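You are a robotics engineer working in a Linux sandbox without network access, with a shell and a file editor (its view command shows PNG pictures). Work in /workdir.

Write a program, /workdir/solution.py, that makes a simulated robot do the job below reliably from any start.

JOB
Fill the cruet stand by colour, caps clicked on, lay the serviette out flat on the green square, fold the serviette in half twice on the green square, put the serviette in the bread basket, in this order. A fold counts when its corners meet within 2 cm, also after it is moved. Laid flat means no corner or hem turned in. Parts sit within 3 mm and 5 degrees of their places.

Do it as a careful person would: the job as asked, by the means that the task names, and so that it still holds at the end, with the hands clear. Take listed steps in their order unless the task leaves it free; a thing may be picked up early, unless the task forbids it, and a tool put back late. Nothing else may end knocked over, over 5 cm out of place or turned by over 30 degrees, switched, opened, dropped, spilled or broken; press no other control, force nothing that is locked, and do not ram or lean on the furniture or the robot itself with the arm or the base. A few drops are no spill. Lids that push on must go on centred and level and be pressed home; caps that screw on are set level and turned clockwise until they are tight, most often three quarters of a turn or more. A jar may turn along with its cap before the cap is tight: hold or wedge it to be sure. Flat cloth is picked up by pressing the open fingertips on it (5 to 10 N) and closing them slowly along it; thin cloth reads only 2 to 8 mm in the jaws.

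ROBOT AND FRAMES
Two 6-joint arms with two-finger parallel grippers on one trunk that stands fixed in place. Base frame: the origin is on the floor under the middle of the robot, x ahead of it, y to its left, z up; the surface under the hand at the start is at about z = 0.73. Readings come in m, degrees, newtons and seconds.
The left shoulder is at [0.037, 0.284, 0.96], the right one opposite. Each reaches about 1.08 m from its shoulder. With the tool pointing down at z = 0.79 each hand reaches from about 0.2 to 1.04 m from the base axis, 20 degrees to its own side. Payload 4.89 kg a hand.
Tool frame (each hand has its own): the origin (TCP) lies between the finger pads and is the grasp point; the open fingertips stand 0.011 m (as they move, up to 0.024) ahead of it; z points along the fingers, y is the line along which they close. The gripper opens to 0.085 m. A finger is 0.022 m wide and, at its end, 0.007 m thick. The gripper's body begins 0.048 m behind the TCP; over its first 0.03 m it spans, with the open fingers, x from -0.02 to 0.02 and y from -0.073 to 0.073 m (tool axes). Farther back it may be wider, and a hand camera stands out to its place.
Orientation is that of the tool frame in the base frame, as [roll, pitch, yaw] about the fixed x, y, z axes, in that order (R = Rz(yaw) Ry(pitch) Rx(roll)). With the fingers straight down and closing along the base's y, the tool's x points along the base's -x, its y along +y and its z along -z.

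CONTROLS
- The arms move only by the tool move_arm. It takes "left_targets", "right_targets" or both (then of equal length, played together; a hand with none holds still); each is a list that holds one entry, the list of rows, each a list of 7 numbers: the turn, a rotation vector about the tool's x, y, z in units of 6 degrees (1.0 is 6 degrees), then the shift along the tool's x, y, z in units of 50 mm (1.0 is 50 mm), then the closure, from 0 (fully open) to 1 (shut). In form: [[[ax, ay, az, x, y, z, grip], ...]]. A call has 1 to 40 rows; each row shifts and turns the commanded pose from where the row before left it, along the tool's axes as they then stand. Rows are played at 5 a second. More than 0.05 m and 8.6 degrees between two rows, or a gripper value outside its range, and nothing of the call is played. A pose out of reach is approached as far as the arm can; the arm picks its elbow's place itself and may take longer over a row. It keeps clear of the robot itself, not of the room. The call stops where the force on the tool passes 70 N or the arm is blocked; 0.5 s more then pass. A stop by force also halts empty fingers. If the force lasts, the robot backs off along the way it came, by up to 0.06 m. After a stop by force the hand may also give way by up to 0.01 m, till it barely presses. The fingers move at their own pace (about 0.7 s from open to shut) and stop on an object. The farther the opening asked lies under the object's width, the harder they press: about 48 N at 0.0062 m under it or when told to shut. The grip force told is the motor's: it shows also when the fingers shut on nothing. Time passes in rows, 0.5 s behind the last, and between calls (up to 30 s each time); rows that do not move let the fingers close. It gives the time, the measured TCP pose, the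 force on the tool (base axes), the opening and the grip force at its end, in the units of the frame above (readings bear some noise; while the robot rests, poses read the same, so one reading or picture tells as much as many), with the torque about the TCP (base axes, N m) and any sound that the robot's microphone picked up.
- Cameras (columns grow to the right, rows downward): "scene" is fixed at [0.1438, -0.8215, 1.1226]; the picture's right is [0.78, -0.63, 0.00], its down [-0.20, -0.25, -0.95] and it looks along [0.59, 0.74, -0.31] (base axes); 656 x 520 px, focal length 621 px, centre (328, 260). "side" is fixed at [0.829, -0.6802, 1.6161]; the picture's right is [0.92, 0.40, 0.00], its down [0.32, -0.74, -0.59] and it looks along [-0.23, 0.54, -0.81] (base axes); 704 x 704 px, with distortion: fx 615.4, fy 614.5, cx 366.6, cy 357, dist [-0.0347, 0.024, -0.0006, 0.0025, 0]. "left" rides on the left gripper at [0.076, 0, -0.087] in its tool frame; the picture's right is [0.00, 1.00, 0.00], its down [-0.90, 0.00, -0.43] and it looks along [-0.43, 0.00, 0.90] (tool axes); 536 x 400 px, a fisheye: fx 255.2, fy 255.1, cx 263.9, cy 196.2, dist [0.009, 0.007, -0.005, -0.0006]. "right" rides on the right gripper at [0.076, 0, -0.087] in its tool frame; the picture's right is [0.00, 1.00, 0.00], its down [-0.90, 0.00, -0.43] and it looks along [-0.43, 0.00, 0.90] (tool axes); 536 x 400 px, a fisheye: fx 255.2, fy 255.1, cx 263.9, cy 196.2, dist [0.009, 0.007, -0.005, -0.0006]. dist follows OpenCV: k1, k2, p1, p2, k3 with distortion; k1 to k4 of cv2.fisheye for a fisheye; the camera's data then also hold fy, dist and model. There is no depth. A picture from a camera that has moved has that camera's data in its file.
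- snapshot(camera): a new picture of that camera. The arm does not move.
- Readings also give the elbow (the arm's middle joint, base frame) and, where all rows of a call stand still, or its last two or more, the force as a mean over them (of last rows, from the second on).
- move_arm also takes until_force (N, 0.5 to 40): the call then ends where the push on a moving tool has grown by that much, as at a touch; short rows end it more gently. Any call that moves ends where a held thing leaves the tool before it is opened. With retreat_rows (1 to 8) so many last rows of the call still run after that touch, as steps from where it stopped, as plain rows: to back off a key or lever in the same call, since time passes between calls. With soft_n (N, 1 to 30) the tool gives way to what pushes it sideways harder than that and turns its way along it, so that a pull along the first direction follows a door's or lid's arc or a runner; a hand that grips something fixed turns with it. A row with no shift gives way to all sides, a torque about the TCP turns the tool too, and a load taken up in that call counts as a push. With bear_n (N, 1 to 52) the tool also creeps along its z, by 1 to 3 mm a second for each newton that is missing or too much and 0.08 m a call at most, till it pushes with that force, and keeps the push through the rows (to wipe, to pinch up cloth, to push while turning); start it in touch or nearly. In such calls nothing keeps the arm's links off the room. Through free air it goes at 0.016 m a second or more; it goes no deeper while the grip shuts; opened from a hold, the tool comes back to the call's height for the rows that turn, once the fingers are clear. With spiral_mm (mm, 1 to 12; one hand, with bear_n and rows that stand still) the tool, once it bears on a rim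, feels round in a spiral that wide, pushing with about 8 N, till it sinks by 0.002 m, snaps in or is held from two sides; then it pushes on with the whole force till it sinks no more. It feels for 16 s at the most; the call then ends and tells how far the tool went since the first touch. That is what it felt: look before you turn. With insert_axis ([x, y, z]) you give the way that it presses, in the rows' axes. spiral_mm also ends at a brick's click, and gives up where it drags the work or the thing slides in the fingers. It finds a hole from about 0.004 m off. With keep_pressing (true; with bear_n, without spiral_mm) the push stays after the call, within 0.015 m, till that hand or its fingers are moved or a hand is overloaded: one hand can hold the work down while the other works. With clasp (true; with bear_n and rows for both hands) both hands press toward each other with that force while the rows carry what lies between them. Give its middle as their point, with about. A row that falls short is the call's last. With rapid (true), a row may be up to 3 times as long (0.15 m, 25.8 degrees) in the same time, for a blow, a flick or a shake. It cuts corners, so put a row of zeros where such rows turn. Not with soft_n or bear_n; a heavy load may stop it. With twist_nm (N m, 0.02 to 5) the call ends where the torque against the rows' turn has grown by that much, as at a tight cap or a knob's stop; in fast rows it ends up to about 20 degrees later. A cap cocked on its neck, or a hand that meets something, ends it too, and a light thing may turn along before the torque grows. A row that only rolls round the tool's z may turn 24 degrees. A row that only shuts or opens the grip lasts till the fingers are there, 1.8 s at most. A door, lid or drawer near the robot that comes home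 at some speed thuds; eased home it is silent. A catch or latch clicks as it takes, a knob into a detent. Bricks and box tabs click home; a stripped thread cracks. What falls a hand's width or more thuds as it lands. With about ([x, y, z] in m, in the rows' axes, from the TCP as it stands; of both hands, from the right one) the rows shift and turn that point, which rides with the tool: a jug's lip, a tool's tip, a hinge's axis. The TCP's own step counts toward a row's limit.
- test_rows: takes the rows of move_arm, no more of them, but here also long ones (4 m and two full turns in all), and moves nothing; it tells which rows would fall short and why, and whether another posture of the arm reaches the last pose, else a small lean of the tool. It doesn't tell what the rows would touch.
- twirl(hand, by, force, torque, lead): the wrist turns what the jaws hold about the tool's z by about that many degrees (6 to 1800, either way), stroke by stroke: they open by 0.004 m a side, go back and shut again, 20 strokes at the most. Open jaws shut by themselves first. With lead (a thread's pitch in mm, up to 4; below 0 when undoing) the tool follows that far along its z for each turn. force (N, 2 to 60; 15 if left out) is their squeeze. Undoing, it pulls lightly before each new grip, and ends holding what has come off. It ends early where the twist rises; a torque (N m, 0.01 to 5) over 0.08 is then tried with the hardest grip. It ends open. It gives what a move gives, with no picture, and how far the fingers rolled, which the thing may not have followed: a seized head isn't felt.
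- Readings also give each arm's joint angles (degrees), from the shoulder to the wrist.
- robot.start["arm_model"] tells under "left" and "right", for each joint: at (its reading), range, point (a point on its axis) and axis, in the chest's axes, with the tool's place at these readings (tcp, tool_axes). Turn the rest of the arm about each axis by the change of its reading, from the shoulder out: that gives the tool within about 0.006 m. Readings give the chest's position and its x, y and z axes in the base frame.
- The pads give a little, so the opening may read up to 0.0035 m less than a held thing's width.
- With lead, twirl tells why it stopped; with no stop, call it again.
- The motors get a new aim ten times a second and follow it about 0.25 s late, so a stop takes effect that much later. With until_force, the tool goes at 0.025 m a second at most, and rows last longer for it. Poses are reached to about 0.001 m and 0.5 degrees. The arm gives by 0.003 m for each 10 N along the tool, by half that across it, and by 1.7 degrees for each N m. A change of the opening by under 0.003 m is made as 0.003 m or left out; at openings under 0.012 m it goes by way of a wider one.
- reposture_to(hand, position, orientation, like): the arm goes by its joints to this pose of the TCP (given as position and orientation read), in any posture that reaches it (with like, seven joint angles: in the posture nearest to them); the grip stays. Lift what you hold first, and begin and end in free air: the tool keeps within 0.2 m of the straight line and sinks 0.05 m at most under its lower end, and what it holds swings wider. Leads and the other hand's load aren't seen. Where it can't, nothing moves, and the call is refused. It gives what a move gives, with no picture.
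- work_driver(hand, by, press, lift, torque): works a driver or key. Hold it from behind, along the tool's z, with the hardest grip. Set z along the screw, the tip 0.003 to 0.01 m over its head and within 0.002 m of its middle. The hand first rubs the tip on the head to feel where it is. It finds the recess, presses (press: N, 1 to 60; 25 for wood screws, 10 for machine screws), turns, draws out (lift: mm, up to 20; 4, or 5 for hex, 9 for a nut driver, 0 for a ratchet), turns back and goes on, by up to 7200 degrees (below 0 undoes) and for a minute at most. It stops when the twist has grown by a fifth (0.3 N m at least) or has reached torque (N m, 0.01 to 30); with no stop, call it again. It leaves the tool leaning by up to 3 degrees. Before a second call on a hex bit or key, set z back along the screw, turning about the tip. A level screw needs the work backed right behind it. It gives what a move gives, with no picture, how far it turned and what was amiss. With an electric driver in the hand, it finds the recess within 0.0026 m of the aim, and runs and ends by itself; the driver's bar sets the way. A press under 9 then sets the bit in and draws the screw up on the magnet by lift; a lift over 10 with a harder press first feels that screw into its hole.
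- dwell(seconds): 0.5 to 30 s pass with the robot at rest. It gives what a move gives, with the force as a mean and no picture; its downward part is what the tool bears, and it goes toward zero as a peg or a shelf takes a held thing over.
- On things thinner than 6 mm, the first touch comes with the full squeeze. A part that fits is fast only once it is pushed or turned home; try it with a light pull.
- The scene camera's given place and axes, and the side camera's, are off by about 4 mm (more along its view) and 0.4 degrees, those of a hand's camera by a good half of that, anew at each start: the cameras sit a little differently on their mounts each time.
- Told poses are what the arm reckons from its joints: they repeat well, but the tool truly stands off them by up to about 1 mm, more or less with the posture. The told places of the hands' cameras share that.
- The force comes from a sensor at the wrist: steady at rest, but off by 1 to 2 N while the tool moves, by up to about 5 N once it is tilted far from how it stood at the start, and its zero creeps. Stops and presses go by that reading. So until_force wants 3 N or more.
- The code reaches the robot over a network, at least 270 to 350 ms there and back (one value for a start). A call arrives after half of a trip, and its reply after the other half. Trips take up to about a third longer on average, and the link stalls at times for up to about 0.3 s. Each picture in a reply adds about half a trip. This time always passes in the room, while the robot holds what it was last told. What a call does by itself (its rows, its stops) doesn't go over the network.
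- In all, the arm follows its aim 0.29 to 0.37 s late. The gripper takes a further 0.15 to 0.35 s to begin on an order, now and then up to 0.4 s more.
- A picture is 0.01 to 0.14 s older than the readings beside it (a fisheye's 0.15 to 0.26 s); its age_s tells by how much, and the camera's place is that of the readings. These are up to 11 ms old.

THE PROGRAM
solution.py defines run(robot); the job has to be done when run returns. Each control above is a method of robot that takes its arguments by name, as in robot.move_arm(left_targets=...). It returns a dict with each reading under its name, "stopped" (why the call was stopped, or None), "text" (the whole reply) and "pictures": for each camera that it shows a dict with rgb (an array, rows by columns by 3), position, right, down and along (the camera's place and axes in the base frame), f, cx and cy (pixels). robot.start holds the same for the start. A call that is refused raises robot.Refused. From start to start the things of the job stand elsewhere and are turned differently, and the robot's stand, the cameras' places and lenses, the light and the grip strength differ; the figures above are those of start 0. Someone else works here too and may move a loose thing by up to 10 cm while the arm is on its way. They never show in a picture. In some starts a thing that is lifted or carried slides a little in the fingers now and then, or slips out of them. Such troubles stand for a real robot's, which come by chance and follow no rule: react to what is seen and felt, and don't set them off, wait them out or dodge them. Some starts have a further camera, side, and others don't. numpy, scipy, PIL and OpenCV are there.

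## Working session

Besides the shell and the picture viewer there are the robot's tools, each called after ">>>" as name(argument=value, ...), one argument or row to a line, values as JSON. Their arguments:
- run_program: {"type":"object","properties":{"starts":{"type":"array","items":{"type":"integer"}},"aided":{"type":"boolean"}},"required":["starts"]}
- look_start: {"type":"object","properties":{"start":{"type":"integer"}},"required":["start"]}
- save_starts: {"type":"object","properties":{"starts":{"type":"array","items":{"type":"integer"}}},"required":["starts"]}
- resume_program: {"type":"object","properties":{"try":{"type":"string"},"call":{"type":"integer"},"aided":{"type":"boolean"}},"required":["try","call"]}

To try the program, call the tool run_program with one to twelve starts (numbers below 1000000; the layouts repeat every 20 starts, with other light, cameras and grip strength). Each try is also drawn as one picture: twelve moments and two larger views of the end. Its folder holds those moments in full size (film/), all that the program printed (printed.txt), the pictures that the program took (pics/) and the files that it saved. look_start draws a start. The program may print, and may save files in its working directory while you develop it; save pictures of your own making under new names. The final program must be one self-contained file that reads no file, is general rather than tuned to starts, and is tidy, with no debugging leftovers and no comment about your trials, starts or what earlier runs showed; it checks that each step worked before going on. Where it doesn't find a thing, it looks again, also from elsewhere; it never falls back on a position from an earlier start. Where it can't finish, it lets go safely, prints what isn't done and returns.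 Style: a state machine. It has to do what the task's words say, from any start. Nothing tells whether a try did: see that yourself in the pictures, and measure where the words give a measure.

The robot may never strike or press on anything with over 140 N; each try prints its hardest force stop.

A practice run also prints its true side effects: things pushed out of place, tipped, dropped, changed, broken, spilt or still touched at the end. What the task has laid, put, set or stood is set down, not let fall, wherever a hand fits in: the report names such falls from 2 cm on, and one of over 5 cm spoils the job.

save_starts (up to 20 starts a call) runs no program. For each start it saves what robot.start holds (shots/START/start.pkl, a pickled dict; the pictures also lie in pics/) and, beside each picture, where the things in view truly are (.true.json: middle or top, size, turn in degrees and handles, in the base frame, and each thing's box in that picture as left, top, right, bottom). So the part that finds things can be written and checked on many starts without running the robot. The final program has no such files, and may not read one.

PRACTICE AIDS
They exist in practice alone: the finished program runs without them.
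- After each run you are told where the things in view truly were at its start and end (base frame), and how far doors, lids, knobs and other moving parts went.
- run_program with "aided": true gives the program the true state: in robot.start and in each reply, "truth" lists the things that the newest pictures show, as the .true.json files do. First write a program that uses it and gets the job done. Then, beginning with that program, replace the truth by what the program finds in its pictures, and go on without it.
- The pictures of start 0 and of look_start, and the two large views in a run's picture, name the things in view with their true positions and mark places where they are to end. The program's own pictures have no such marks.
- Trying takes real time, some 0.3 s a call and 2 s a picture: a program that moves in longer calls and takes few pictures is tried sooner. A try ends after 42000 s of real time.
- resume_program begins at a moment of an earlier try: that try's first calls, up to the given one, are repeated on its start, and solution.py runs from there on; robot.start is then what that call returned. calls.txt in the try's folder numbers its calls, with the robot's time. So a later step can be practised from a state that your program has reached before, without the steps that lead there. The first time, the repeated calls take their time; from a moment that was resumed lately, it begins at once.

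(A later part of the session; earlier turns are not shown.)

```bash
cd /workdir; cat dev/p0_head.py dev/p1_motion.py
```

```text
import itertools
from dataclasses import dataclass, replace

import cv2
import numpy as np
from scipy import ndimage
from scipy.optimize import least_squares
from scipy.spatial.transform import Rotation

TABLE = 0.73
HANDS = ("left", "right")
UP = np.array([0.0, 0.0, 1.0])


class Stuck(Exception):
    """A step that can't be finished."""


def unit(v):
    v = np.asarray(v, float)
    return v / max(np.linalg.norm(v), 1e-9)


def heading(degrees):
    return np.array([np.cos(np.radians(degrees)), np.sin(np.radians(degrees))])


def bearing(v):
    return float(np.degrees(np.arctan2(v[1], v[0])))


def wrap(degrees, period=360.0):
    return (degrees + period / 2) % period - period / 2


def across(v):
    """The vector turned a quarter turn anticlockwise."""
    return np.array([-v[1], v[0]])


def at(xy, z):
    return np.array([xy[0], xy[1], z], float)


def other(hand):
    return "right" if hand == "left" else "left"


def gap(a, b):
    return float(np.linalg.norm(np.asarray(a)[:2] - np.asarray(b)[:2]))


# ---------------------------------------------------------------- arms

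FULL_OPEN = 0.085
SHUT_TIP = 0.024            # the shut fingertips stand this far ahead of the TCP
LINK = 0.057                # the fingers swing on links this long
ARM_REACH = 0.805           # shoulder to first wrist joint, elbow a little bent
TRAVEL = TABLE + 0.15       # fingertips at this height pass over everything on the table
GIVE = 0.00045              # m that the aim lies beyond the tool for each N of push


@dataclass(frozen=True)
class Pose:
    """A hand's pose: fingers down, turned by yaw, then pointing lean degrees towards x and y."""
    p: np.ndarray
    yaw: float = 0.0
    lean: tuple = (0.0, 0.0)
    opening: float = FULL_OPEN

    @property
    def axes(self):
        tilt = Rotation.from_rotvec([self.lean[1], -self.lean[0], 0], degrees=True)
        return (tilt * Rotation.from_euler("yz", [180, self.yaw], degrees=True)).as_matrix()

    @property
    def tip(self):
        """The point midway between the fingertips, at the height of their lowest edge."""
        axes, half = self.axes, self.opening / 2
        ahead = SHUT_TIP - LINK + np.sqrt(LINK ** 2 - (half - 0.005) ** 2)
        return self.p + ahead * axes[:, 2] - (0.011 * abs(axes[2, 0]) + (half + 0.007) * abs(axes[2, 1])) * UP

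    def tip_at(self, point):
        return replace(self, p=self.p + point - self.tip)

    def shifted(self, by):
        return replace(self, p=self.p + by)

    def raised(self, by):
        return self.shifted(by * UP)

    def to(self, xy, z):
        return replace(self, p=at(xy, z))

    def opened(self, opening):
        return replace(self, opening=opening)

    def spread(self, opening):
        """Another opening, with the fingertips kept at their height."""
        return self.opened(opening).tip_at(self.tip)

    def blend(self, other, s):
        mix = lambda a, b: np.asarray(a) * (1 - s) + np.asarray(b) * s
        return Pose(mix(self.p, other.p), float(mix(self.yaw, other.yaw)),
                    tuple(mix(self.lean, other.lean)), float(mix(self.opening, other.opening)))


class Arms:
    """Keeps the commanded poses and turns waypoints into rows."""

    def __init__(self, robot):
        self.robot = robot
        self.reply = robot.start
        chest = np.array(robot.start["chest position"])
        self.base = {h: chest + robot.start["arm_model"][h]["point"][0] for h in HANDS}
        self.aim = {}
        for h in HANDS:
            holding = robot.start[h + "_grip_force"] > 5
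            self.aim[h] = Pose(np.zeros(3), opening=0.0 if holding else min(self.width(h), FULL_OPEN))
            self.aim[h] = self.measured(h)

    def width(self, hand):
        return self.reply[hand + "_grip_width"]

    def force(self, hand):
        return np.array(self.reply[hand + "_ft_force"])

    def measured(self, hand):
        axes = Rotation.from_euler("xyz", self.reply[hand + "_orientation"], degrees=True).as_matrix()
        lean = unit(axes[:2, 2]) * np.degrees(np.arccos(np.clip(-axes[2, 2], -1, 1)))
        upright = Rotation.from_rotvec([-lean[1], lean[0], 0], degrees=True).as_matrix() @ axes
        aim = self.aim[hand]
        yaw = aim.yaw + wrap(bearing(-upright[:2, 0]) - aim.yaw)
        return Pose(np.array(self.reply[hand + "_position"]), yaw, tuple(lean), aim.opening)

    def wrist(self, hand, pose):
        """The arm's bearing, its first wrist joint and that joint's distance from the shoulder."""
        z = pose.axes[:, 2]
        centre = pose.p - 0.242 * z - self.base[hand]
        side = 1 if hand == "left" else -1
        turn = bearing(centre) + side * np.degrees(np.arcsin(min(0.134 / np.hypot(*centre[:2]), 1)))
        out = at(heading(turn), 0)
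        radial = out @ centre * out + centre[2] * UP - 0.1 * unit(-z[2] * out + z @ out * UP)
        return turn, self.base[hand] + radial, float(np.linalg.norm(radial))

    def reaches(self, hand, pose):
        turn, _, stretch = self.wrist(hand, pose)
        return 0.2 < stretch < ARM_REACH and abs(pose.yaw - turn) < 160

    def within_reach(self, hand, pose, way=None):
        """The pose with the least added lean (along way, else away from the base) that the arm reaches."""
        way = unit((pose.p - self.base[hand])[:2] if way is None else way)
        for extra in range(0, 46, 2):
            leaning = replace(pose, lean=tuple(np.array(pose.lean) + extra * way)).tip_at(pose.tip)
            if self.wrist(hand, leaning)[2] < ARM_REACH:
                break
        return leaning

    def paths(self, legs, step, turn, rows=1):
        """For each hand the poses, row by row, that lead through its waypoints in step with the other's."""
        legs = {h: list(v) if isinstance(v, (list, tuple)) else [v] for h, v in legs.items()}
        paths = {h: [self.aim[h]] for h in legs}
        for i in range(max(map(len, legs.values()))):
            ends = {h: (paths[h][-1], v[min(i, len(v) - 1)]) for h, v in legs.items()}
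            count = max(max(rows, np.linalg.norm(b.p - a.p) / step, np.hypot(b.yaw - a.yaw, gap(b.lean, a.lean)) / turn)
                        for a, b in ends.values())
            count = int(np.ceil(count - 1e-6))
            for h, (a, b) in ends.items():
                paths[h] += [a.blend(b, (k + 1) / count) for k in range(count)]
        return paths

    def targets(self, paths):
        return {h + "_targets": [[self.row(a, b) for a, b in zip(path, path[1:])]] for h, path in paths.items()}

    def can_go(self, **legs):
        """Whether the arms get through these waypoints without meeting their limits or the robot."""
        if not all(self.reaches(h, pose) for h, poses in legs.items() for pose in poses):
            return False
        paths = {h: path[:41] for h, path in self.paths(legs, 0.2, 40).items()}
        return "fall short" not in self.robot.test_rows(**self.targets(paths))["text"]

    def move(self, legs, step=0.045, rows=1, **options):
        """Moves each hand in legs through its pose or list of poses; returns why it stopped, or None."""
        paths = self.paths(legs, step, 8.0, rows)
        for first in range(0, len(next(iter(paths.values()))) - 1, 40):
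            pieces = {h: path[first:first + 41] for h, path in paths.items()}
            self.reply = self.robot.move_arm(**self.targets(pieces), **options)
            for h, path in pieces.items():
                self.settle(h, path, options)
            if self.reply["stopped"] or "out of reach" in self.reply["text"]:
                return self.reply["stopped"] or "out of reach"
        return None

    @staticmethod
    def row(a, b):
        turn = Rotation.from_matrix(a.axes.T @ b.axes).as_rotvec(degrees=True) / 6
        shift = a.axes.T @ (b.p - a.p) / 0.05
        return [*map(float, turn), *map(float, shift), float(np.clip(1 - b.opening / FULL_OPEN, 0, 1))]

    def settle(self, hand, path, options):
        """Works out where the commanded pose lies after a call."""
        self.aim[hand] = path[-1]
        now = self.measured(hand)
        if self.reply["stopped"]:
            nearest = min(reversed(path), key=lambda pose: np.linalg.norm(pose.p - now.p))
            self.aim[hand] = replace(nearest, p=now.p) if "until_force" in options else now.opened(nearest.opening)
        elif hand + " hand out of reach" in self.reply["text"]:
            self.aim[hand] = now
        elif "bear_n" in options:
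            z = path[-1].axes[:, 2]
            sunk = (now.p - path[-1].p) @ z - GIVE * (self.force(hand) @ z)
            self.aim[hand] = path[-1].shifted(sunk * z)
        elif np.linalg.norm(now.p - path[-1].p) > 0.0015 and np.linalg.norm(self.force(hand)) < 4:
            self.aim[hand] = replace(path[-1], p=now.p)

    def heard(self):
        return str(self.reply.get("heard") or "")

    def rise(self, hands, by, step=0.03):
        return self.move({h: self.aim[h].raised(by) for h in hands}, step)

    def over(self, hand, pose):
        """The waypoints that lead up, across above everything on the table, and down to the pose."""
        aim = self.aim[hand]
        lifted = lambda q: q.raised(max(TRAVEL - q.tip[2], 0))
        return [lifted(aim), self.within_reach(hand, lifted(pose)), pose]

    def parked(self, hand):
        side = 1 if hand == "left" else -1
        return Pose(at(self.base[hand][:2] + [0.42, 0.12 + 0.08 * side], TABLE + 0.33), -45.0 * side, opening=0.04)

    def park(self, hand):
        if np.linalg.norm(self.aim[hand].p - self.parked(hand).p) > 0.02:
            self.move({hand: self.over(hand, self.parked(hand))})
```

```bash
cd /workdir; cat dev/p2_vision.py dev/p3_cloth_vision.py dev/p4_green.py
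```

```text
# ---------------------------------------------------------------- pictures

CAMERA_AT = np.array([0.076, 0.0, -0.087])      # a hand's camera in its tool frame
CLEAR_ROWS = 222                                # rows below this show the hand's own fingers


class View:
    """One picture from a hand's fisheye camera; mount is a correction of the camera's told place."""

    def __init__(self, picture, mount=np.zeros(6)):
        self.picture = picture
        self.rgb = np.ascontiguousarray(picture["rgb"])
        told = np.array([picture[k] for k in ("right", "down", "along")], float).T
        told = Rotation.from_matrix(told).as_matrix()
        self.axes = told @ Rotation.from_rotvec(mount[:3]).as_matrix()
        self.eye = np.array(picture["position"], float) + told @ mount[3:]
        self.focal = np.array([picture["f"], picture["fy"]])
        self.middle = np.array([picture["cx"], picture["cy"]])

    def bent(self, angle):
        k, square = self.picture["dist"], angle * angle
        return angle * (1 + square * (k[0] + square * (k[1] + square * (k[2] + square * k[3]))))

    def pixels(self, points):
        local = (points - self.eye) @ self.axes
        off = np.maximum(np.hypot(local[..., 0], local[..., 1]), 1e-9)
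        return local[..., :2] * (self.bent(np.arctan2(off, local[..., 2])) / off)[..., None] * self.focal + self.middle

    def points(self, pixels, z):
        """Where the rays through the pixels meet the level z."""
        flat = (pixels - self.middle) / self.focal
        off = np.maximum(np.linalg.norm(flat, axis=-1), 1e-9)
        angle = off
        for _ in range(4):
            angle = angle + off - self.bent(angle)
        rays = np.concatenate([flat * (np.sin(angle) / off)[..., None], np.cos(angle)[..., None]], -1) @ self.axes.T
        return self.eye[:2] + rays[..., :2] * ((z - self.eye[2]) / rays[..., 2])[..., None]


def tones(rgb):
    """Log green over red, log blue over green and log green."""
    level = np.log(rgb + 4.0)
    return np.stack([level[..., 1] - level[..., 0], level[..., 2] - level[..., 1], level[..., 1]], -1)


class Plan:
    """A view redrawn as a map of one level; its tones are taken relative to the table's wood."""

    def __init__(self, view, centre, half, z=TABLE + 0.001, cell=0.001):
        count = int(2 * half / cell)
        self.view, self.cell, self.origin = view, cell, np.asarray(centre[:2]) - cell * (count - 1) / 2
        self.xy = self.origin + cell * np.moveaxis(np.indices((count, count)), 0, -1)
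        uv = view.pixels(np.dstack([self.xy, np.full((count, count), z)])).astype(np.float32)
        self.rgb = cv2.remap(view.rgb, uv[..., 0], uv[..., 1], cv2.INTER_CUBIC).astype(np.float32)
        self.seen = (uv[..., 1] > 2) & (uv[..., 1] < CLEAR_ROWS) & (np.linalg.norm(uv - view.middle, axis=-1) < 245)
        tone = tones(cv2.GaussianBlur(self.rgb, (0, 0), 0.0012 / cell)) - self.wood(view)
        self.green, self.blue, self.light = np.moveaxis(tone, -1, 0)

    @staticmethod
    def wood(view):
        tone = tones(cv2.blur(view.rgb[:CLEAR_ROWS], (3, 3))[::2, ::2].astype(np.float32)).reshape(-1, 3)
        like = tone[(tone[:, 0] > -0.38) & (tone[:, 0] < -0.13) & (tone[:, 1] > -0.52) & (tone[:, 1] < -0.13)
                    & (tone[:, 2] > 4.0)]
        return np.median(like, 0) if len(like) > 200 else np.array([-0.24, -0.32, 4.9])

    def sample(self, layer, points):
        cells = (np.asarray(points) - self.origin) / self.cell
        return ndimage.map_coordinates(layer.astype(np.float32), np.moveaxis(np.atleast_2d(cells), -1, 0), order=1)

    def tidy(self, mask, close, thin):
        disc = lambda size: cv2.getStructuringElement(cv2.MORPH_ELLIPSE, (int(size / self.cell) | 1,) * 2)
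        mask = cv2.morphologyEx((mask & self.seen).astype(np.uint8), cv2.MORPH_CLOSE, disc(close))
        return cv2.morphologyEx(mask, cv2.MORPH_OPEN, disc(thin)) > 0

    @staticmethod
    def best_patch(mask, weight):
        labels, count = ndimage.label(mask)
        if not count:
            return mask
        return ndimage.binary_fill_holes(labels == 1 + np.argmax(ndimage.sum(weight, labels, range(1, count + 1))))

    def outline(self, mask):
        """The edge of a patch, anticlockwise, with a point to each millimetre."""
        edge = max(cv2.findContours(mask.astype(np.uint8), cv2.RETR_EXTERNAL, cv2.CHAIN_APPROX_NONE)[0], key=len)
        edge = ndimage.gaussian_filter1d(edge[:, 0, ::-1] * self.cell + self.origin, 1.0, axis=0, mode="wrap")
        if np.sum(edge[:, 0] * np.roll(edge[:, 1], -1) - edge[:, 1] * np.roll(edge[:, 0], -1)) < 0:
            edge = edge[::-1]
        run = np.r_[0, np.cumsum(np.linalg.norm(np.diff(edge, axis=0), axis=1))]
        return np.stack([np.interp(np.arange(0, run[-1], 0.001), run, edge[:, k]) for k in (0, 1)], -1)


class Eyes:
    """Takes pictures with the hands' cameras and learns how each truly sits on its hand."""

    def __init__(self, arms):
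        self.arms = arms
        self.mount = {h: np.zeros(6) for h in HANDS}

    def take(self, hand):
        return View(self.arms.robot.snapshot(camera=hand)["pictures"][hand], self.mount[hand])

    def viewpoint(self, hand, xy, height, yaw=0.0):
        """The pose that holds the camera over xy, with the clear part of its picture centred there."""
        pose = Pose(np.zeros(3), yaw, tuple(-7 * heading(yaw)))
        return self.arms.within_reach(hand, pose.shifted(at(xy, TABLE + height) - pose.axes @ CAMERA_AT))

    def look(self, hand, xy, height, yaw=0.0):
        arms, pose = self.arms, self.viewpoint(hand, xy, height, yaw)
        arms.park(other(hand))
        arms.move({hand: arms.over(hand, pose) + [pose]})
        return self.take(hand)

    def calibrate(self, hand, sightings, misfit, guess):
        """Fits the camera's mount and a landmark's figures to (view, pixels, label) sightings of that landmark."""
        def residuals(x):
            errors = [misfit(x[6:], View(view.picture, x[:6]), pixels, label).ravel() for view, pixels, label in sightings]
            return np.concatenate([e / (0.0003 * np.sqrt(len(e))) for e in errors] + [x[:3] / 0.005, x[3:6] / 0.003])

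        fit = least_squares(residuals, np.r_[self.mount[hand], guess], x_scale=0.001, loss="soft_l1")
        self.mount[hand] = fit.x[:6]
        return fit.x[6:]


# ---------------------------------------------------------------- finding the serviette

SIDE = 0.29                 # the serviette's side
CHECK = 0.039               # the pitch of its white lines
MARGINS = (0.023, 0.033)    # from a hem to the first white line, on opposite sides


@dataclass
class Corner:
    """A corner of the cloth's outline; ahead and behind lead along its hems, anticlockwise and clockwise."""
    tip: np.ndarray
    ahead: np.ndarray
    behind: np.ndarray
    blunt: float
    margins: tuple = (0.0, 0.0)
    match: float = 0.0
    height: float = 0.0

    @property
    def inward(self):
        return unit(self.ahead + self.behind)


class Cloth:
    """The serviette as seen from above: its patch, its outline and those of its own corners that lie free."""

    def __init__(self, plan, second=None):
        self.plan = plan
        yellow = (plan.blue < -0.3) & (plan.green > 0) & (plan.green < 0.27)
        like = (plan.green - 0.2 * plan.blue > 0.085) & (plan.green < 0.34) & ((plan.blue < -0.12) | (plan.light > 0.05))
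        self.mask = plan.best_patch(plan.tidy(like, 0.005, 0.005), yellow)
        self.area = self.mask.sum() * plan.cell ** 2
        self.found = (self.mask & yellow).sum() * plan.cell ** 2 > 0.002
        self.corners = []
        if not self.found:
            return
        self.points = plan.xy[self.mask]
        self.centre = self.points.mean(0)
        self.whole = plan.seen[ndimage.binary_dilation(self.mask, iterations=3)].all()
        self.outline = plan.outline(self.mask)
        self.wedges = list(self.find_wedges())
        for corner in self.wedges:
            self.read_pattern(corner)
            if second is not None:
                corner.height = self.height_at(corner, second)
        self.corners = [c for c in self.wedges if c.match > 0.7 and c.height < 0.008 and c.blunt < 0.007]

    def find_wedges(self):
        """Places where two straight stretches of the outline meet at about a right angle."""
        edge, span = self.outline, np.arange(8, 41)
        index = np.arange(len(edge))[:, None]
        sides = []
        for sign in (1, -1):
            stretch = edge[(index + sign * span) % len(edge)]
            middle = stretch.mean(1)
            way = np.einsum("k,ikj->ij", span - span.mean(), stretch)
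            way /= np.linalg.norm(way, axis=1, keepdims=True)
            normal = np.stack([-way[:, 1], way[:, 0]], -1)
            sides.append((middle, way, np.einsum("ikj,ij->ik", stretch - middle[:, None], normal).std(1)))
        (a, ahead, rough_a), (b, behind, rough_b) = sides
        sine = ahead[:, 0] * behind[:, 1] - ahead[:, 1] * behind[:, 0]
        along = ((b - a)[:, 0] * behind[:, 1] - (b - a)[:, 1] * behind[:, 0]) / np.maximum(sine, 0.1)
        tips = a + along[:, None] * ahead
        blunt = np.linalg.norm(tips - edge, axis=1)
        cost = np.where(sine > 0.88, blunt + 3 * (rough_a + rough_b), 1.0)
        for i in np.flatnonzero((cost == ndimage.minimum_filter1d(cost, 41, mode="wrap")) & (cost < 0.016)):
            yield Corner(tips[i], ahead[i], behind[i], blunt[i])

    def read_pattern(self, corner):
        """Compares the corner's print with that of the cloth's own corners."""
        steps = np.arange(0.005, 0.048, 0.0015)
        from_ahead, from_behind = np.meshgrid(steps, steps, indexing="ij")
        grid = corner.tip + from_behind[..., None] * corner.ahead + from_ahead[..., None] * corner.behind
        white = self.plan.sample(self.plan.blue, grid)
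        white = unit((white - white.mean()).ravel())
        tried = [m + d for m in MARGINS for d in (-0.003, -0.0015, 0, 0.0015, 0.003)]
        for one, two in itertools.product(tried, tried):
            lines = np.exp(-((from_ahead - one) / 0.005) ** 2) + np.exp(-((from_behind - two) / 0.005) ** 2)
            match = white @ unit((lines - lines.mean()).ravel())
            if match > corner.match:
                corner.match, corner.margins = match, (one, two)

    def height_at(self, corner, second):
        """The corner's height over the table, from its shift between two views."""
        steps = np.arange(-0.004, 0.04, 0.0015)
        grid = corner.tip + steps[:, None, None] * corner.ahead + steps[None, :, None] * corner.behind
        eye = self.plan.view.eye
        if second.sample(second.seen, grid).min() < 0.5:
            return 0.0
        look = lambda plan, where: np.stack([plan.sample(t, where) for t in (plan.green, plan.blue)])
        here, heights = look(self.plan, grid), np.arange(-0.004, 0.035, 0.001)
        unlike = [(look(second, grid + (eye - second.view.eye)[:2] * h / (eye[2] - TABLE - h)) - here).std((1, 2)).sum()
                  for h in heights]
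        return float(heights[np.argmin(unlike)])

    def hems(self):
        """Pairs of free corners that belong to the same hem, in anticlockwise order."""
        for a, b in itertools.permutations(self.corners, 2):
            way = unit(b.tip - a.tip)
            aligned = min(a.ahead @ way, -b.behind @ way) > 0.78
            same_print = abs(a.margins[0] - b.margins[1]) < 0.0065 and abs(a.margins[1] - b.margins[0]) > 0.0025
            if aligned and same_print and 0.10 < gap(a.tip, b.tip) < SIDE + 0.015:
                yield a, b


# ---------------------------------------------------------------- finding the green square

class Square:
    """A level rectangle: its middle, its turn and its sides along and across that turn."""

    def __init__(self, centre, turn, size):
        self.centre, self.turn, self.size = np.array(centre, float), float(turn), np.array(size, float)
        self.axes = np.array([heading(turn), heading(turn + 90)])

    @classmethod
    def around(cls, points):
        centre, size, turn = cv2.minAreaRect(np.float32(points * 1000))
        size = size if abs(wrap(turn, 180)) < 45 else size[::-1]
        return cls(np.array(centre) / 1000, wrap(turn, 90), np.array(size) / 1000)

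    def point(self, along, aside):
        return self.centre + np.array([along, aside]) @ self.axes

    def outside(self, points):
        """How far points lie outside the rectangle; below zero inside it."""
        return (np.abs((points - self.centre) @ self.axes.T) - self.size / 2).max(-1)


def green_patch(plan):
    like = (plan.green > 0.34) & (plan.green < 0.75) & (plan.blue > -0.08) & (plan.blue < 0.36)
    mask = plan.tidy(like, 0.006, 0.02)
    return plan.best_patch(mask, mask)


def green_edges(view, square):
    """The pixels at which the square's green gives way to wood."""
    plan = Plan(view, square.centre, 0.3, TABLE)
    steps, found = np.arange(-0.014, 0.0141, 0.0005), []
    for quarter in range(4):
        out = heading(square.turn + 90 * quarter)
        for aside in np.linspace(-0.43, 0.43, 24) * square.size.mean():
            line = square.centre + aside * across(out) + (square.size[quarter % 2] / 2 + steps)[:, None] * out
            tone = plan.sample(plan.green, line)
            inner, outer = tone[:8].mean(), tone[-8:].mean()
            if plan.sample(plan.seen, line).min() > 0.5 and inner > 0.34 and abs(outer) < 0.07:
                red = plan.sample(plan.rgb[..., 0], line)
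                share = np.clip((red - red[-8:].mean()) / (red[:8].mean() - red[-8:].mean()), -0.2, 1.2)
                rough = int(np.clip(np.sum(tone > (inner + outer) / 2), 10, len(steps) - 10))
                found.append(line[0] + out * 0.0005 * (rough - 10.5 + share[rough - 10:rough + 10].sum()))
    return view.pixels(np.c_[np.reshape(found, (-1, 2)), np.full(len(found), TABLE)])
```

```bash
cd /workdir; cat dev/p7_cloth.py dev/spy.py dev/variants.py dev/lab2.py dev/e5.py
```

```text
# ---------------------------------------------------------------- handling the serviette

PINCH = 0.04                # the opening from which cloth is pinched up
LOOK_HEIGHT = 0.44
SIGN = {"left": 1, "right": -1}


class Serviette:
    """Spreads, folds and carries the serviette."""

    def __init__(self, arms, eyes):
        self.arms, self.eyes = arms, eyes
        self.green = self.where = self.room = None
        self.drags = 0

    # ---- looking

    def find_green(self):
        for xy in ((0.62, 0.25), (0.75, 0.45), (0.55, 0.0), (0.8, 0.1)):
            for _ in range(3):
                plan = Plan(self.eyes.look("left", xy, LOOK_HEIGHT), xy, 0.45, TABLE, 0.002)
                patch = green_patch(plan)
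                if patch.sum() * plan.cell ** 2 < 0.02:
                    break
                square = Square.around(plan.xy[patch])
                if abs(square.size[0] - square.size[1]) < 0.015 and square.size.min() > SIDE + 0.03:
                    return self.measure_green(plan.view, square)
                xy = square.centre + 0.5 * (square.centre - xy)
        raise Stuck("the green square is not to be seen")

    def measure_green(self, first, square):
        views = [first] + [self.eyes.look("left", square.centre, height, yaw)
                           for height, yaw in ((LOOK_HEIGHT, 90), (0.33, 0), (LOOK_HEIGHT, -90))]
        sightings = [(view, green_edges(view, square), None) for view in views]
        shape = lambda x: Square(x[:2], np.degrees(x[2]), (x[3], x[3]))
        misfit = lambda x, view, pixels, _: shape(x).outside(view.points(pixels, TABLE))
        self.green = shape(self.eyes.calibrate("left", [s for s in sightings if len(s[1]) > 8], misfit,
                                               [*square.centre, np.radians(square.turn), square.size.mean()]))

    def look(self, height=LOOK_HEIGHT, stereo=True):
        """Finds the cloth, first where it was last, and takes it in from straight above."""
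        places = [self.green.point(0, aside) for aside in (-0.3, 0, -0.6, 0.3)]
        for xy in places if self.where is None else [self.where] + places:
            for _ in range(3):
                cloth = Cloth(Plan(self.eyes.look("left", xy, height), xy, 0.32))
                if not cloth.found:
                    break
                self.where = (cloth.points.min(0) + cloth.points.max(0)) / 2
                if cloth.whole and gap(self.where, xy) < 0.06:
                    if stereo:
                        cloth = Cloth(cloth.plan, Plan(self.eyes.look("left", xy + [0, 0.14], height), xy, 0.32))
                    return cloth
                xy, height = self.where, height + (0 if cloth.whole else 0.03)
        raise Stuck("the serviette is not to be seen")

    # ---- what one or both hands do to cloth

    def pose(self, hand, xy, height, yaw, lean=(0, 0), opening=0.0, level=False):
        """Fingertips at a height over xy; level keeps both of them equally high when the arm must lean to reach."""
        pose = Pose(np.zeros(3), yaw, tuple(lean), opening).tip_at(at(xy, TABLE + height))
        way = heading(yaw) * np.sign(heading(yaw) @ (xy - self.arms.base[hand][:2])) if level else None
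        return self.arms.within_reach(hand, pose, way)

    def approach(self, poses):
        """Brings the fingertips down to just over the table at these poses."""
        arms = self.arms
        if len(poses) == 1:
            arms.park(other(*poses))
        legs = {h: arms.over(h, pose.raised(0.03)) for h, pose in poses.items()}
        return not (arms.move(legs) or arms.move({h: pose.raised(0.003) for h, pose in poses.items()}, 0.015))

    def drag(self, start, end):
        """Presses the left fingertips on the cloth and slides it along the table."""
        arms = self.arms
        if self.approach({"left": self.pose("left", start, 0, wrap(bearing(end - start) + 90, 180))}):
            arms.move({"left": arms.aim["left"]}, rows=3, bear_n=4)
            arms.move({"left": arms.aim["left"].shifted(at(end - start, 0))}, 0.02, rows=3, bear_n=4)
        arms.rise(["left"], 0.04)

    def pinch(self, poses):
        """Pinches up the cloth with each hand in turn; true if all hold it."""
        arms = self.arms
        poses = {h: pose.spread(PINCH) for h, pose in poses.items()}
        if not self.approach(poses):
            return False
        for hand, pose in poses.items():
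            for force in (7, 10):
                arms.move({hand: pose.raised(0.003)})
                if V['close'] == 'bear':
                    aim = arms.aim[hand]
                    arms.move({hand: [aim] * 3 + [aim.spread(PINCH * k / 8) for k in range(7, -1, -1)]}, bear_n=force)
                else:
                    arms.move({hand: arms.aim[hand]}, rows=4, bear_n=force)
                    aim = arms.aim[hand]
                    arms.move({hand: [aim.spread(PINCH * k / 8) for k in range(7, -1, -1)] + [aim.spread(0)] * 2})
                say('P', hand, arms.width(hand), round(arms.force(hand)[2], 1))
                if self.holds([hand]):
                    break
                arms.move({hand: [pose.spread(0).raised(0.01), pose.raised(0.03)]})
            else:
                self.unpinch({h: np.zeros(2) for h in poses if self.holds([h])})
                return False
        return True

    def holds(self, hands):
        return all(0.0009 < self.arms.width(h) < 0.015 for h in hands)

    def unpinch(self, shifts, opening=PINCH + 0.01):
        """Opens the fingers while they press on the table, which draws the pinched fold flat again."""
        arms = self.arms
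        for hand in shifts:
            arms.move({hand: arms.aim[hand]}, rows=3, bear_n=4)
        for hand, shift in shifts.items():
            aim = arms.aim[hand]
            steps = [aim.spread(opening * k / 8).shifted(at(shift * k / 8, 0)) for k in range(1, 9)]
            arms.move({hand: steps + steps[-1:]}, **({'bear_n': 4} if V['close'] == 'bear' else {}))
        if shifts:
            arms.rise(shifts, 0.04, 0.015)

    @staticmethod
    def lay_profile(start, end, length, low):
        """Places and heights along which a hanging length of cloth is drawn out and laid down."""
        travel = gap(start, end)
        steps = ((0, length + 0.025), (0.015, length - 0.005), (0.35 * travel, 0.72 * length),
                 (0.7 * travel, 0.3 * length + 0.005), (travel - 0.012, 0.028), (travel, low))
        return [(start + unit(end - start) * run, height) for run, height in steps]

    # ---- spreading

    def is_square(self, cloth):
        return len(cloth.corners) == 4 and all(
            gap(a.tip, b.tip) > 0.85 * SIDE for a, b in zip(cloth.corners, np.roll(cloth.corners, 1)))

    def is_flat(self, cloth):
        if not self.is_square(cloth):
            return False
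        tips, ideal = self.squared(cloth)
        return cloth.area > 0.955 * SIDE ** 2 and np.linalg.norm(tips - ideal, axis=1).max() < 0.008

    @staticmethod
    def squared(cloth):
        """The four corners, and those of the true square that lies closest to them."""
        tips = np.array([c.tip for c in cloth.corners])
        middle = tips.mean(0)
        turn = bearing(sum(heading(bearing(tip - middle) - 90 * k) for k, tip in enumerate(tips)))
        return tips, np.array([middle + SIDE / np.sqrt(2) * heading(turn + 90 * k) for k in range(4)])

    def on_green(self, cloth):
        return self.green.outside(cloth.outline).max() < 0.002

    def smooth(self, cloth):
        """Slides the corners that lie furthest in or askew to their places."""
        tips, ideal = self.squared(cloth)
        for k in np.argsort(-np.linalg.norm(tips - ideal, axis=1))[:2]:
            corner = cloth.corners[k]
            shift = ideal[k] - tips[k] - 0.004 * corner.inward
            if shift @ corner.inward < 0:
                self.drag(tips[k] + 0.024 * corner.inward, tips[k] + 0.024 * corner.inward + shift)

    def tease(self, cloth):
        """Drags the cloth by a free corner, else by its rim, so that what lies tucked under it trails out."""
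        self.drags += 1
        options = []
        for turn in range(0, 360, 15):
            way = heading(turn)
            grips = [(c.tip + 0.024 * c.inward, -(c.ahead, c.behind)[k] @ way + 0.3 * ((self.drags + k) % 2))
                     for c in cloth.corners if -c.inward @ way > 0.2 for k in (0, 1)]
            if not grips or self.drags % 3 == 1:
                core = cloth.plan.xy[ndimage.binary_erosion(cloth.mask, iterations=12)]
                grips = [(core[np.argmax(core @ way)], -2.0 if cloth.corners and self.drags % 3 != 1 else 0.0)]
            for start, merit in grips:
                runs = np.arange(0.04, 0.25, 0.01)
                run = max(runs[self.room.outside(start + runs[:, None] * way) < 0], default=0)
                if run:
                    options.append((merit + 5 * run - gap(start + run * way, self.green.point(0.05, 0)), start, run * way))
        _, start, shift = max(options, key=lambda option: option[0])
        say('DRAG', start.round(3), shift.round(3))
        self.drag(start, start + shift)
        self.where = self.where + shift

    def plan_lift(self, cloth):
        """The best way for both hands to take two corners of one hem: grips, and whether the cloth lies beyond them."""
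        arms, plans = self.arms, []
        for a, b in cloth.hems():
            for corners, beyond in (({"left": a, "right": b}, 1), ({"left": b, "right": a}, -1)):
                turn = wrap(bearing(corners["left"].tip - corners["right"].tip) - 90)
                if abs(turn) < 105:
                    merit = min(a.match, b.match) + 0.15 * beyond - abs(turn) / 500 - 20 * max(a.height, b.height)
                    plans.append((merit, corners, beyond, turn))
        for _, corners, beyond, turn in sorted(plans, key=lambda plan: -plan[0]):
            crowd = np.clip((0.26 - gap(corners["left"].tip, corners["right"].tip)) * 170, 0, 24)
            grips, yaws = {}, {}
            for hand, corner in corners.items():
                hem, side = (corner.ahead, corner.behind)[::SIGN[hand] * beyond]
                if V['grip'] == 'diag':
                    spot, ridge, yaw = corner.tip + 0.036 * corner.inward, corner.inward, -SIGN[hand] * (90 - 45 * beyond)
                else:
                    spot, ridge, yaw = corner.tip + 0.02 * hem + 0.033 * side, hem, -SIGN[hand] * 90
                start = yaw + turn + wrap(bearing(ridge) - yaw - turn)
                azimuth = bearing(spot - arms.base[hand][:2])
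                flip = 0 if abs(start - azimuth) < 145 else -180 * np.sign(start - azimuth)
                grips[hand], yaws[hand] = self.pose(hand, spot, 0, start + flip, crowd * ridge, PINCH, True), yaw + flip
            if arms.can_go(**{h: arms.over(h, pose) for h, pose in grips.items()}):
                return grips, yaws, beyond
        return None

    def lift_and_lay(self, grips, yaws, beyond):
        """Lifts the cloth by two corners, draws their hem taut and lays it down with the rest trailing out behind."""
        arms, green = self.arms, self.green
        if not self.pinch(grips):
            return
        depth = 0.04 if V['grip'] == 'diag' else 0.053
        length, (ahead, aside) = SIDE - depth, green.axes
        centre = green.point(-0.005, -0.02)
        if beyond < 0:
            centre = centre - aside * max(centre[1] - 0.14, 0)
        end = centre - beyond * ahead * (SIDE / 2 - depth)
        profile = self.lay_profile(end + beyond * ahead * (length + (0.05 if beyond > 0 else 0.04)), end, length + 0.01, 0.003)

        def pair(xy, height, apart):
            crowd = np.clip((0.21 - apart) * 200, 0, 22)
            return {h: self.pose(h, xy + SIGN[h] * aside * apart / 2, height, green.turn + yaws[h], -SIGN[h] * crowd * aside,
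                                 level=height < 0.03) for h in HANDS}

        apart = gap(grips["left"].tip, grips["right"].tip) - (0.03 if V['grip'] == 'diag' else 0.005)
        middle = (grips["left"].tip + grips["right"].tip)[:2] / 2
        inward = {h: at(unit(middle - grips[h].tip[:2]), 0) * (gap(grips["left"].tip, grips["right"].tip) - apart) * 0 for h in HANDS}
        apart = gap(grips["left"].tip, grips["right"].tip) - 0.004
        high = pair(profile[0][0], length + 0.09, min(apart, 0.205 if V['grip'] == 'diag' else 0.245))
        arms.move({h: [arms.aim[h].raised(0.02), arms.within_reach(h, arms.aim[h].raised(0.26)), high[h]] for h in HANDS}, 0.035)
        if self.holds(HANDS):
            arms.move(pair(profile[0][0], length + 0.09, SIDE - 0.01), 0.005, until_force=3)
        apart = gap(arms.measured("left").tip, arms.measured("right").tip) - 0.006
        say('LAY', beyond, round(apart, 3), [arms.width(h) for h in HANDS])
        stages = [pair(xy, height, apart) for xy, height in profile]
        arms.move({h: [stage[h] for stage in stages] for h in HANDS}, 0.03)
        out = lambda h: unit(SIGN[h] * aside - beyond * ahead) if V['grip'] == 'diag' else -beyond * ahead
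        self.unpinch({h: out(h) * 0.025 for h in HANDS})
        self.where = centre

    def spread(self):
        """One step towards a flat cloth on the green square; true once it lies so."""
        cloth = self.look()
        if self.room is None:
            self.room = Square.around(np.r_[[self.green.point(a, b) for a in (-0.17, 0.17) for b in (-0.19, 0.22)],
                                            [self.green.point(a, (cloth.centre - self.green.centre) @ self.green.axes[1])
                                             for a in (-0.17, 0.17)]])
        self.cloth = cloth
        if self.is_square(cloth) and self.on_green(cloth):
            if self.is_flat(cloth):
                return True
            self.smooth(cloth)
            return False
        plan = self.plan_lift(cloth)
        if plan:
            self.lift_and_lay(*plan)
        else:
            self.tease(cloth)
        return False

    # ---- folding

    def fold(self, spots, trail, start, end):
        """Pinches the cloth at both ends of its middle line, lifts it so that the halves hang together, and lays it down."""
        arms = self.arms
        line = unit(spots["left"] - spots["right"])
        apart = gap(spots["left"], spots["right"])
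        crowd = np.clip((0.2 - apart) * 200, 0, 20)
        level = across(trail) * np.sign(across(trail) @ line)
        yaws = {h: -90.0 * SIGN[h] if abs(line[1]) > abs(line[0]) else 0.0 for h in HANDS}
        grips = {h: self.pose(h, spots[h], 0, yaws[h] + wrap(bearing(line), 90), -SIGN[h] * crowd * line, level=True) for h in HANDS}
        if not self.pinch(grips):
            return False
        length = SIDE / 2 - PINCH / 2
        profile = self.lay_profile(start, end, length + 0.005, 0.008)
        legs = {h: [arms.aim[h].raised(0.02), arms.within_reach(h, arms.aim[h].raised(length + 0.025))] +
                [self.pose(h, xy + SIGN[h] * level * apart / 2, height, yaws[h] + self.green.turn,
                           trail * V['endlean'] * k / (len(profile) - 1) - SIGN[h] * crowd * level) for k, (xy, height) in enumerate(profile)]
                for h in HANDS}
        arms.move(legs, 0.025)
        say('FOLD', [arms.width(h) for h in HANDS])
        arms.move({h: arms.aim[h].spread(0.02) for h in HANDS}, rows=2)
        arms.move({h: arms.aim[h].shifted(at(-0.02 * trail, 0.05)) for h in HANDS}, 0.02)
        return True

    def fold_once(self, cloth):
        green, box = self.green, Square.around(cloth.outline)
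        if len(cloth.corners) == 4:
            tips = np.array([c.tip for c in cloth.corners])
            middles = (tips + np.roll(tips, 1, 0)) / 2
        else:
            middles = np.array([box.point(box.size[0] / 2, 0), box.point(-box.size[0] / 2, 0)])
        far, near = middles[np.argmax(middles @ green.axes[0])], middles[np.argmin(middles @ green.axes[0])]
        inset = 0.02 * unit(far - near)
        self.where = green.point(0, -0.09)
        return self.fold({"left": far - inset, "right": near + inset}, green.axes[1], green.point(0, 0.025), green.point(0, -0.145))

    def fold_twice(self, cloth):
        green, box = self.green, Square.around(cloth.outline)
        reach = box.size[1] / 2 - 0.02
        aside = (box.centre - green.centre) @ green.axes[1]
        self.where = green.point(-0.04, aside)
        return self.fold({"left": box.point(0, reach), "right": box.point(0, -reach)}, green.axes[0],
                         green.point(0.07, aside), green.point(-0.10, aside))

    def carry(self, cloth, basket):
        """Takes the folded cloth by its last fold and lays it into the basket."""
        arms, box = self.arms, Square.around(cloth.outline)
        inset = V['inset']
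        spot = box.point(inset - box.size[0] / 2, 0)
        if not self.pinch({"right": self.pose("right", spot, 0, box.turn - 90, level=True)}):
            return False
        length = box.size[0] - inset - PINCH / 2 + 0.005
        trail = basket.axes[1]
        end = basket.centre + trail * (box.size[0] / 2 - length)
        profile = self.lay_profile(basket.centre + trail * (box.size[0] / 2 + 0.0), end, length, 0.006)
        poses = [self.pose("right", xy, height + 0.004, basket.turn) for xy, height in profile]
        clear = length + 0.16
        arms.move({"right": [arms.aim["right"].raised(0.02), arms.within_reach("right", arms.aim["right"].raised(clear)),
                             poses[0].raised(0.13), poses[0].raised(0.13)]}, 0.035)
        say('CARRY', arms.width("right"))
        arms.move({"right": poses}, 0.02)
        arms.move({"right": arms.aim["right"].spread(0.025)}, rows=2)
        arms.rise(["right"], 0.08, 0.02)
        return True
import time
LOG=open('log.txt','w')
def log(*a): print(*a,file=LOG,flush=True)
def say(*a): print(*a,flush=True); log(*a)
class Spy:
    """Development wrapper: logs every call and keeps the newest truth."""
    def __init__(s,robot):
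        s.r=robot; s.start=robot.start; s.Refused=robot.Refused; s.n=0; s.truth={}; s.note(robot.start); s.t0=time.time(); s.clock=robot.start['clock']
    def note(s,rep):
        for t in rep.get('truth') or []: s.truth[t['name']]=t
    def __getattr__(s,name):
        def f(**k):
            rep=getattr(s.r,name)(**k); s.n+=1; s.note(rep); c=rep.get('clock',s.clock)
            opts={a:b for a,b in k.items() if not a.endswith('_targets')}
            st=(rep.get('stopped') or '').replace('the force on the tool changed by as much as was asked; the commanded pose now lies on the row\'s line, as far along as the tool got','touch')
            log(f"#{s.n} t{time.time()-s.t0:.0f} c{c:.1f} {name if name!='move_arm' else 'mv'} {opts or ''} {st}",
              *[f"{h[0].upper()}{rep[h+'_position']} F{rep[h+'_ft_force']} w{rep[h+'_grip_width']}" for h in('left','right') if h+'_targets' in k and h+'_position' in rep],
              *[l for l in rep['text'].split('\n') if not l.startswith(('clock','left_','right_','left joints','right joints','chest','stopped','taken'))])
            s.clock=c
            return rep
        return f
VARIANTS={(0.591, 0.195): ('low', 'perp', 0.024, 'two', 'edge'), (0.627, 0.142): ('high', 'perp', 0.024, 'one', 'corner'), (0.646, 0.04): ('low', 'par', 0.024, 'two', 'centre'), (0.553, 0.091): ('high', 'par', 0.024, 'two', 'edge2'), (0.552, 0.1): ('low', 'diag', 0.024, 'one', 'edge'), (0.56, 0.03): ('high', 'diag', 0.024, 'two', 'corner'), (0.56, -0.018): ('low', 'perp', 0.018, 'one', 'centre'), (0.646, 0.034): ('high', 'perp', 0.018, 'two', 'edge'), (0.558, 0.054): ('low', 'perp', 0.032, 'two', 'corner'), (0.626, 0.024): ('high', 'perp', 0.032, 'one', 'edge2'), (0.561, 0.025): ('low', 'par', 0.018, 'two', 'edge'), (0.62, -0.014): ('high', 'par',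 0.032, 'two', 'centre')}
def draw(cloth,tag,truth=None):
    draw.k=getattr(draw,'k',0)+1; pl=cloth.plan
    im=np.clip(pl.rgb,0,255).astype(np.uint8)[:,:,::-1].copy(); px=lambda q:tuple(map(int,((np.asarray(q)[:2]-pl.origin)/pl.cell)[::-1].round()))
    if truth:
        for i,q in enumerate(truth['own_corners']): cv2.circle(im,px(q),2,(255,0,0),1); cv2.putText(im,str(i),px(np.array(q[:2])+0.004),0,0.4,(255,0,0),1)
    for w in getattr(cloth,'wedges',[]):
        ok=any(w is c for c in cloth.corners)
        if w.match>0.55: cv2.putText(im,f'{w.match:.2f} h{w.height*1e3:.0f}',px(w.tip-0.018*w.inward+[0.004,-0.03]),0,0.42,(0,0,0) if ok else (0,0,255),1)
    c=px(cloth.centre if cloth.found else pl.xy[320,320]); x0,y0=np.clip(np.array(c)-220,0,im.shape[0]-440); im=im[y0:y0+440,x0:x0+440].copy()
    cv2.putText(im,tag+(f" {truth['lies_open']}" if truth else ''),(5,432),0,0.6,(0,0,255),2); cv2.imwrite(f'look_{draw.k:02d}.png',im)
class DevServiette(Serviette):
    tag=''
    def look(s,*a,**k):
        cl=super().look(*a,**k); s.report(cl); return cl
    def report(s,cl):
        t=s.arms.robot.truth.get('serviette'); draw(cl,s.tag,t)
        log('LOOK',draw.k,s.tag,'A%.4f'%cl.area,len(cl.corners),len(list(cl.hems())) if cl.found else 0,[(w.tip.round(3).tolist(),round(w.match,2),round(w.height,3),np.round(w.margins,3).tolist()) for w in cl.corners])
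        if t:
            C=np.array(t['own_corners']); log('TRUE',t['lies_open'],t['top_z'],t['own_corners'],'sides',[round(gap(C[i],C[i-1]),3) for i in range(4)],'diags',round(gap(C[0],C[2]),3),round(gap(C[1],C[3]),3))
_say=say
def say(*a): log(*a)
def run(robot):
    global V
    key=tuple(round(v,3) for v in robot.start['left_position'][:2]); n=list(VARIANTS).index(key) if key in VARIANTS else 0
    V=dict(grip=('diag','perp')[n%2],close=('bear','plain')[n//2%2],endlean=(30,0,20)[n%3],inset=(0.028,0.012)[n//4%2]); _say(V)
    r=Spy(robot); arms=Arms(r); eyes=Eyes(arms); S=DevServiette(arms,eyes)
    S.find_green(); log('GREEN',S.green.centre,S.green.turn,S.green.size,eyes.mount['left'].round(4))
    flat=False
    for k in range(9):
        S.tag=f's{k}'
        if S.spread(): flat=True; break
        if time.time()-r.t0>2100: break
    S.tag='last'; cl=S.cloth if flat else S.look(); t=r.truth['serviette']; _say('flat',flat,k,t['lies_open'],'t',round(time.time()-r.t0))
    if t['lies_open']<0.85 or S.green.outside(cl.outline).max()>0.06: return
    S.fold_once(cl); S.tag='half'; cl=S.look(0.36,False)
    S.fold_twice(cl); S.tag='quarter'; cl=S.look(0.32,False)
    B=r.truth['basket']; basket=Square(B['top'][:2],wrap(B['yaw'],90),(0.2,0.2)); S.carry(cl,basket)
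    S.tag='basket'; S.report(Cloth(Plan(eyes.look('right',basket.centre,0.3),basket.centre,0.32)))
    C=np.array(r.truth['serviette']['own_corners']); _say('spread of corners',round(max(np.linalg.norm(a-b) for a in C for b in C),3),'t',round(time.time()-r.t0))
```

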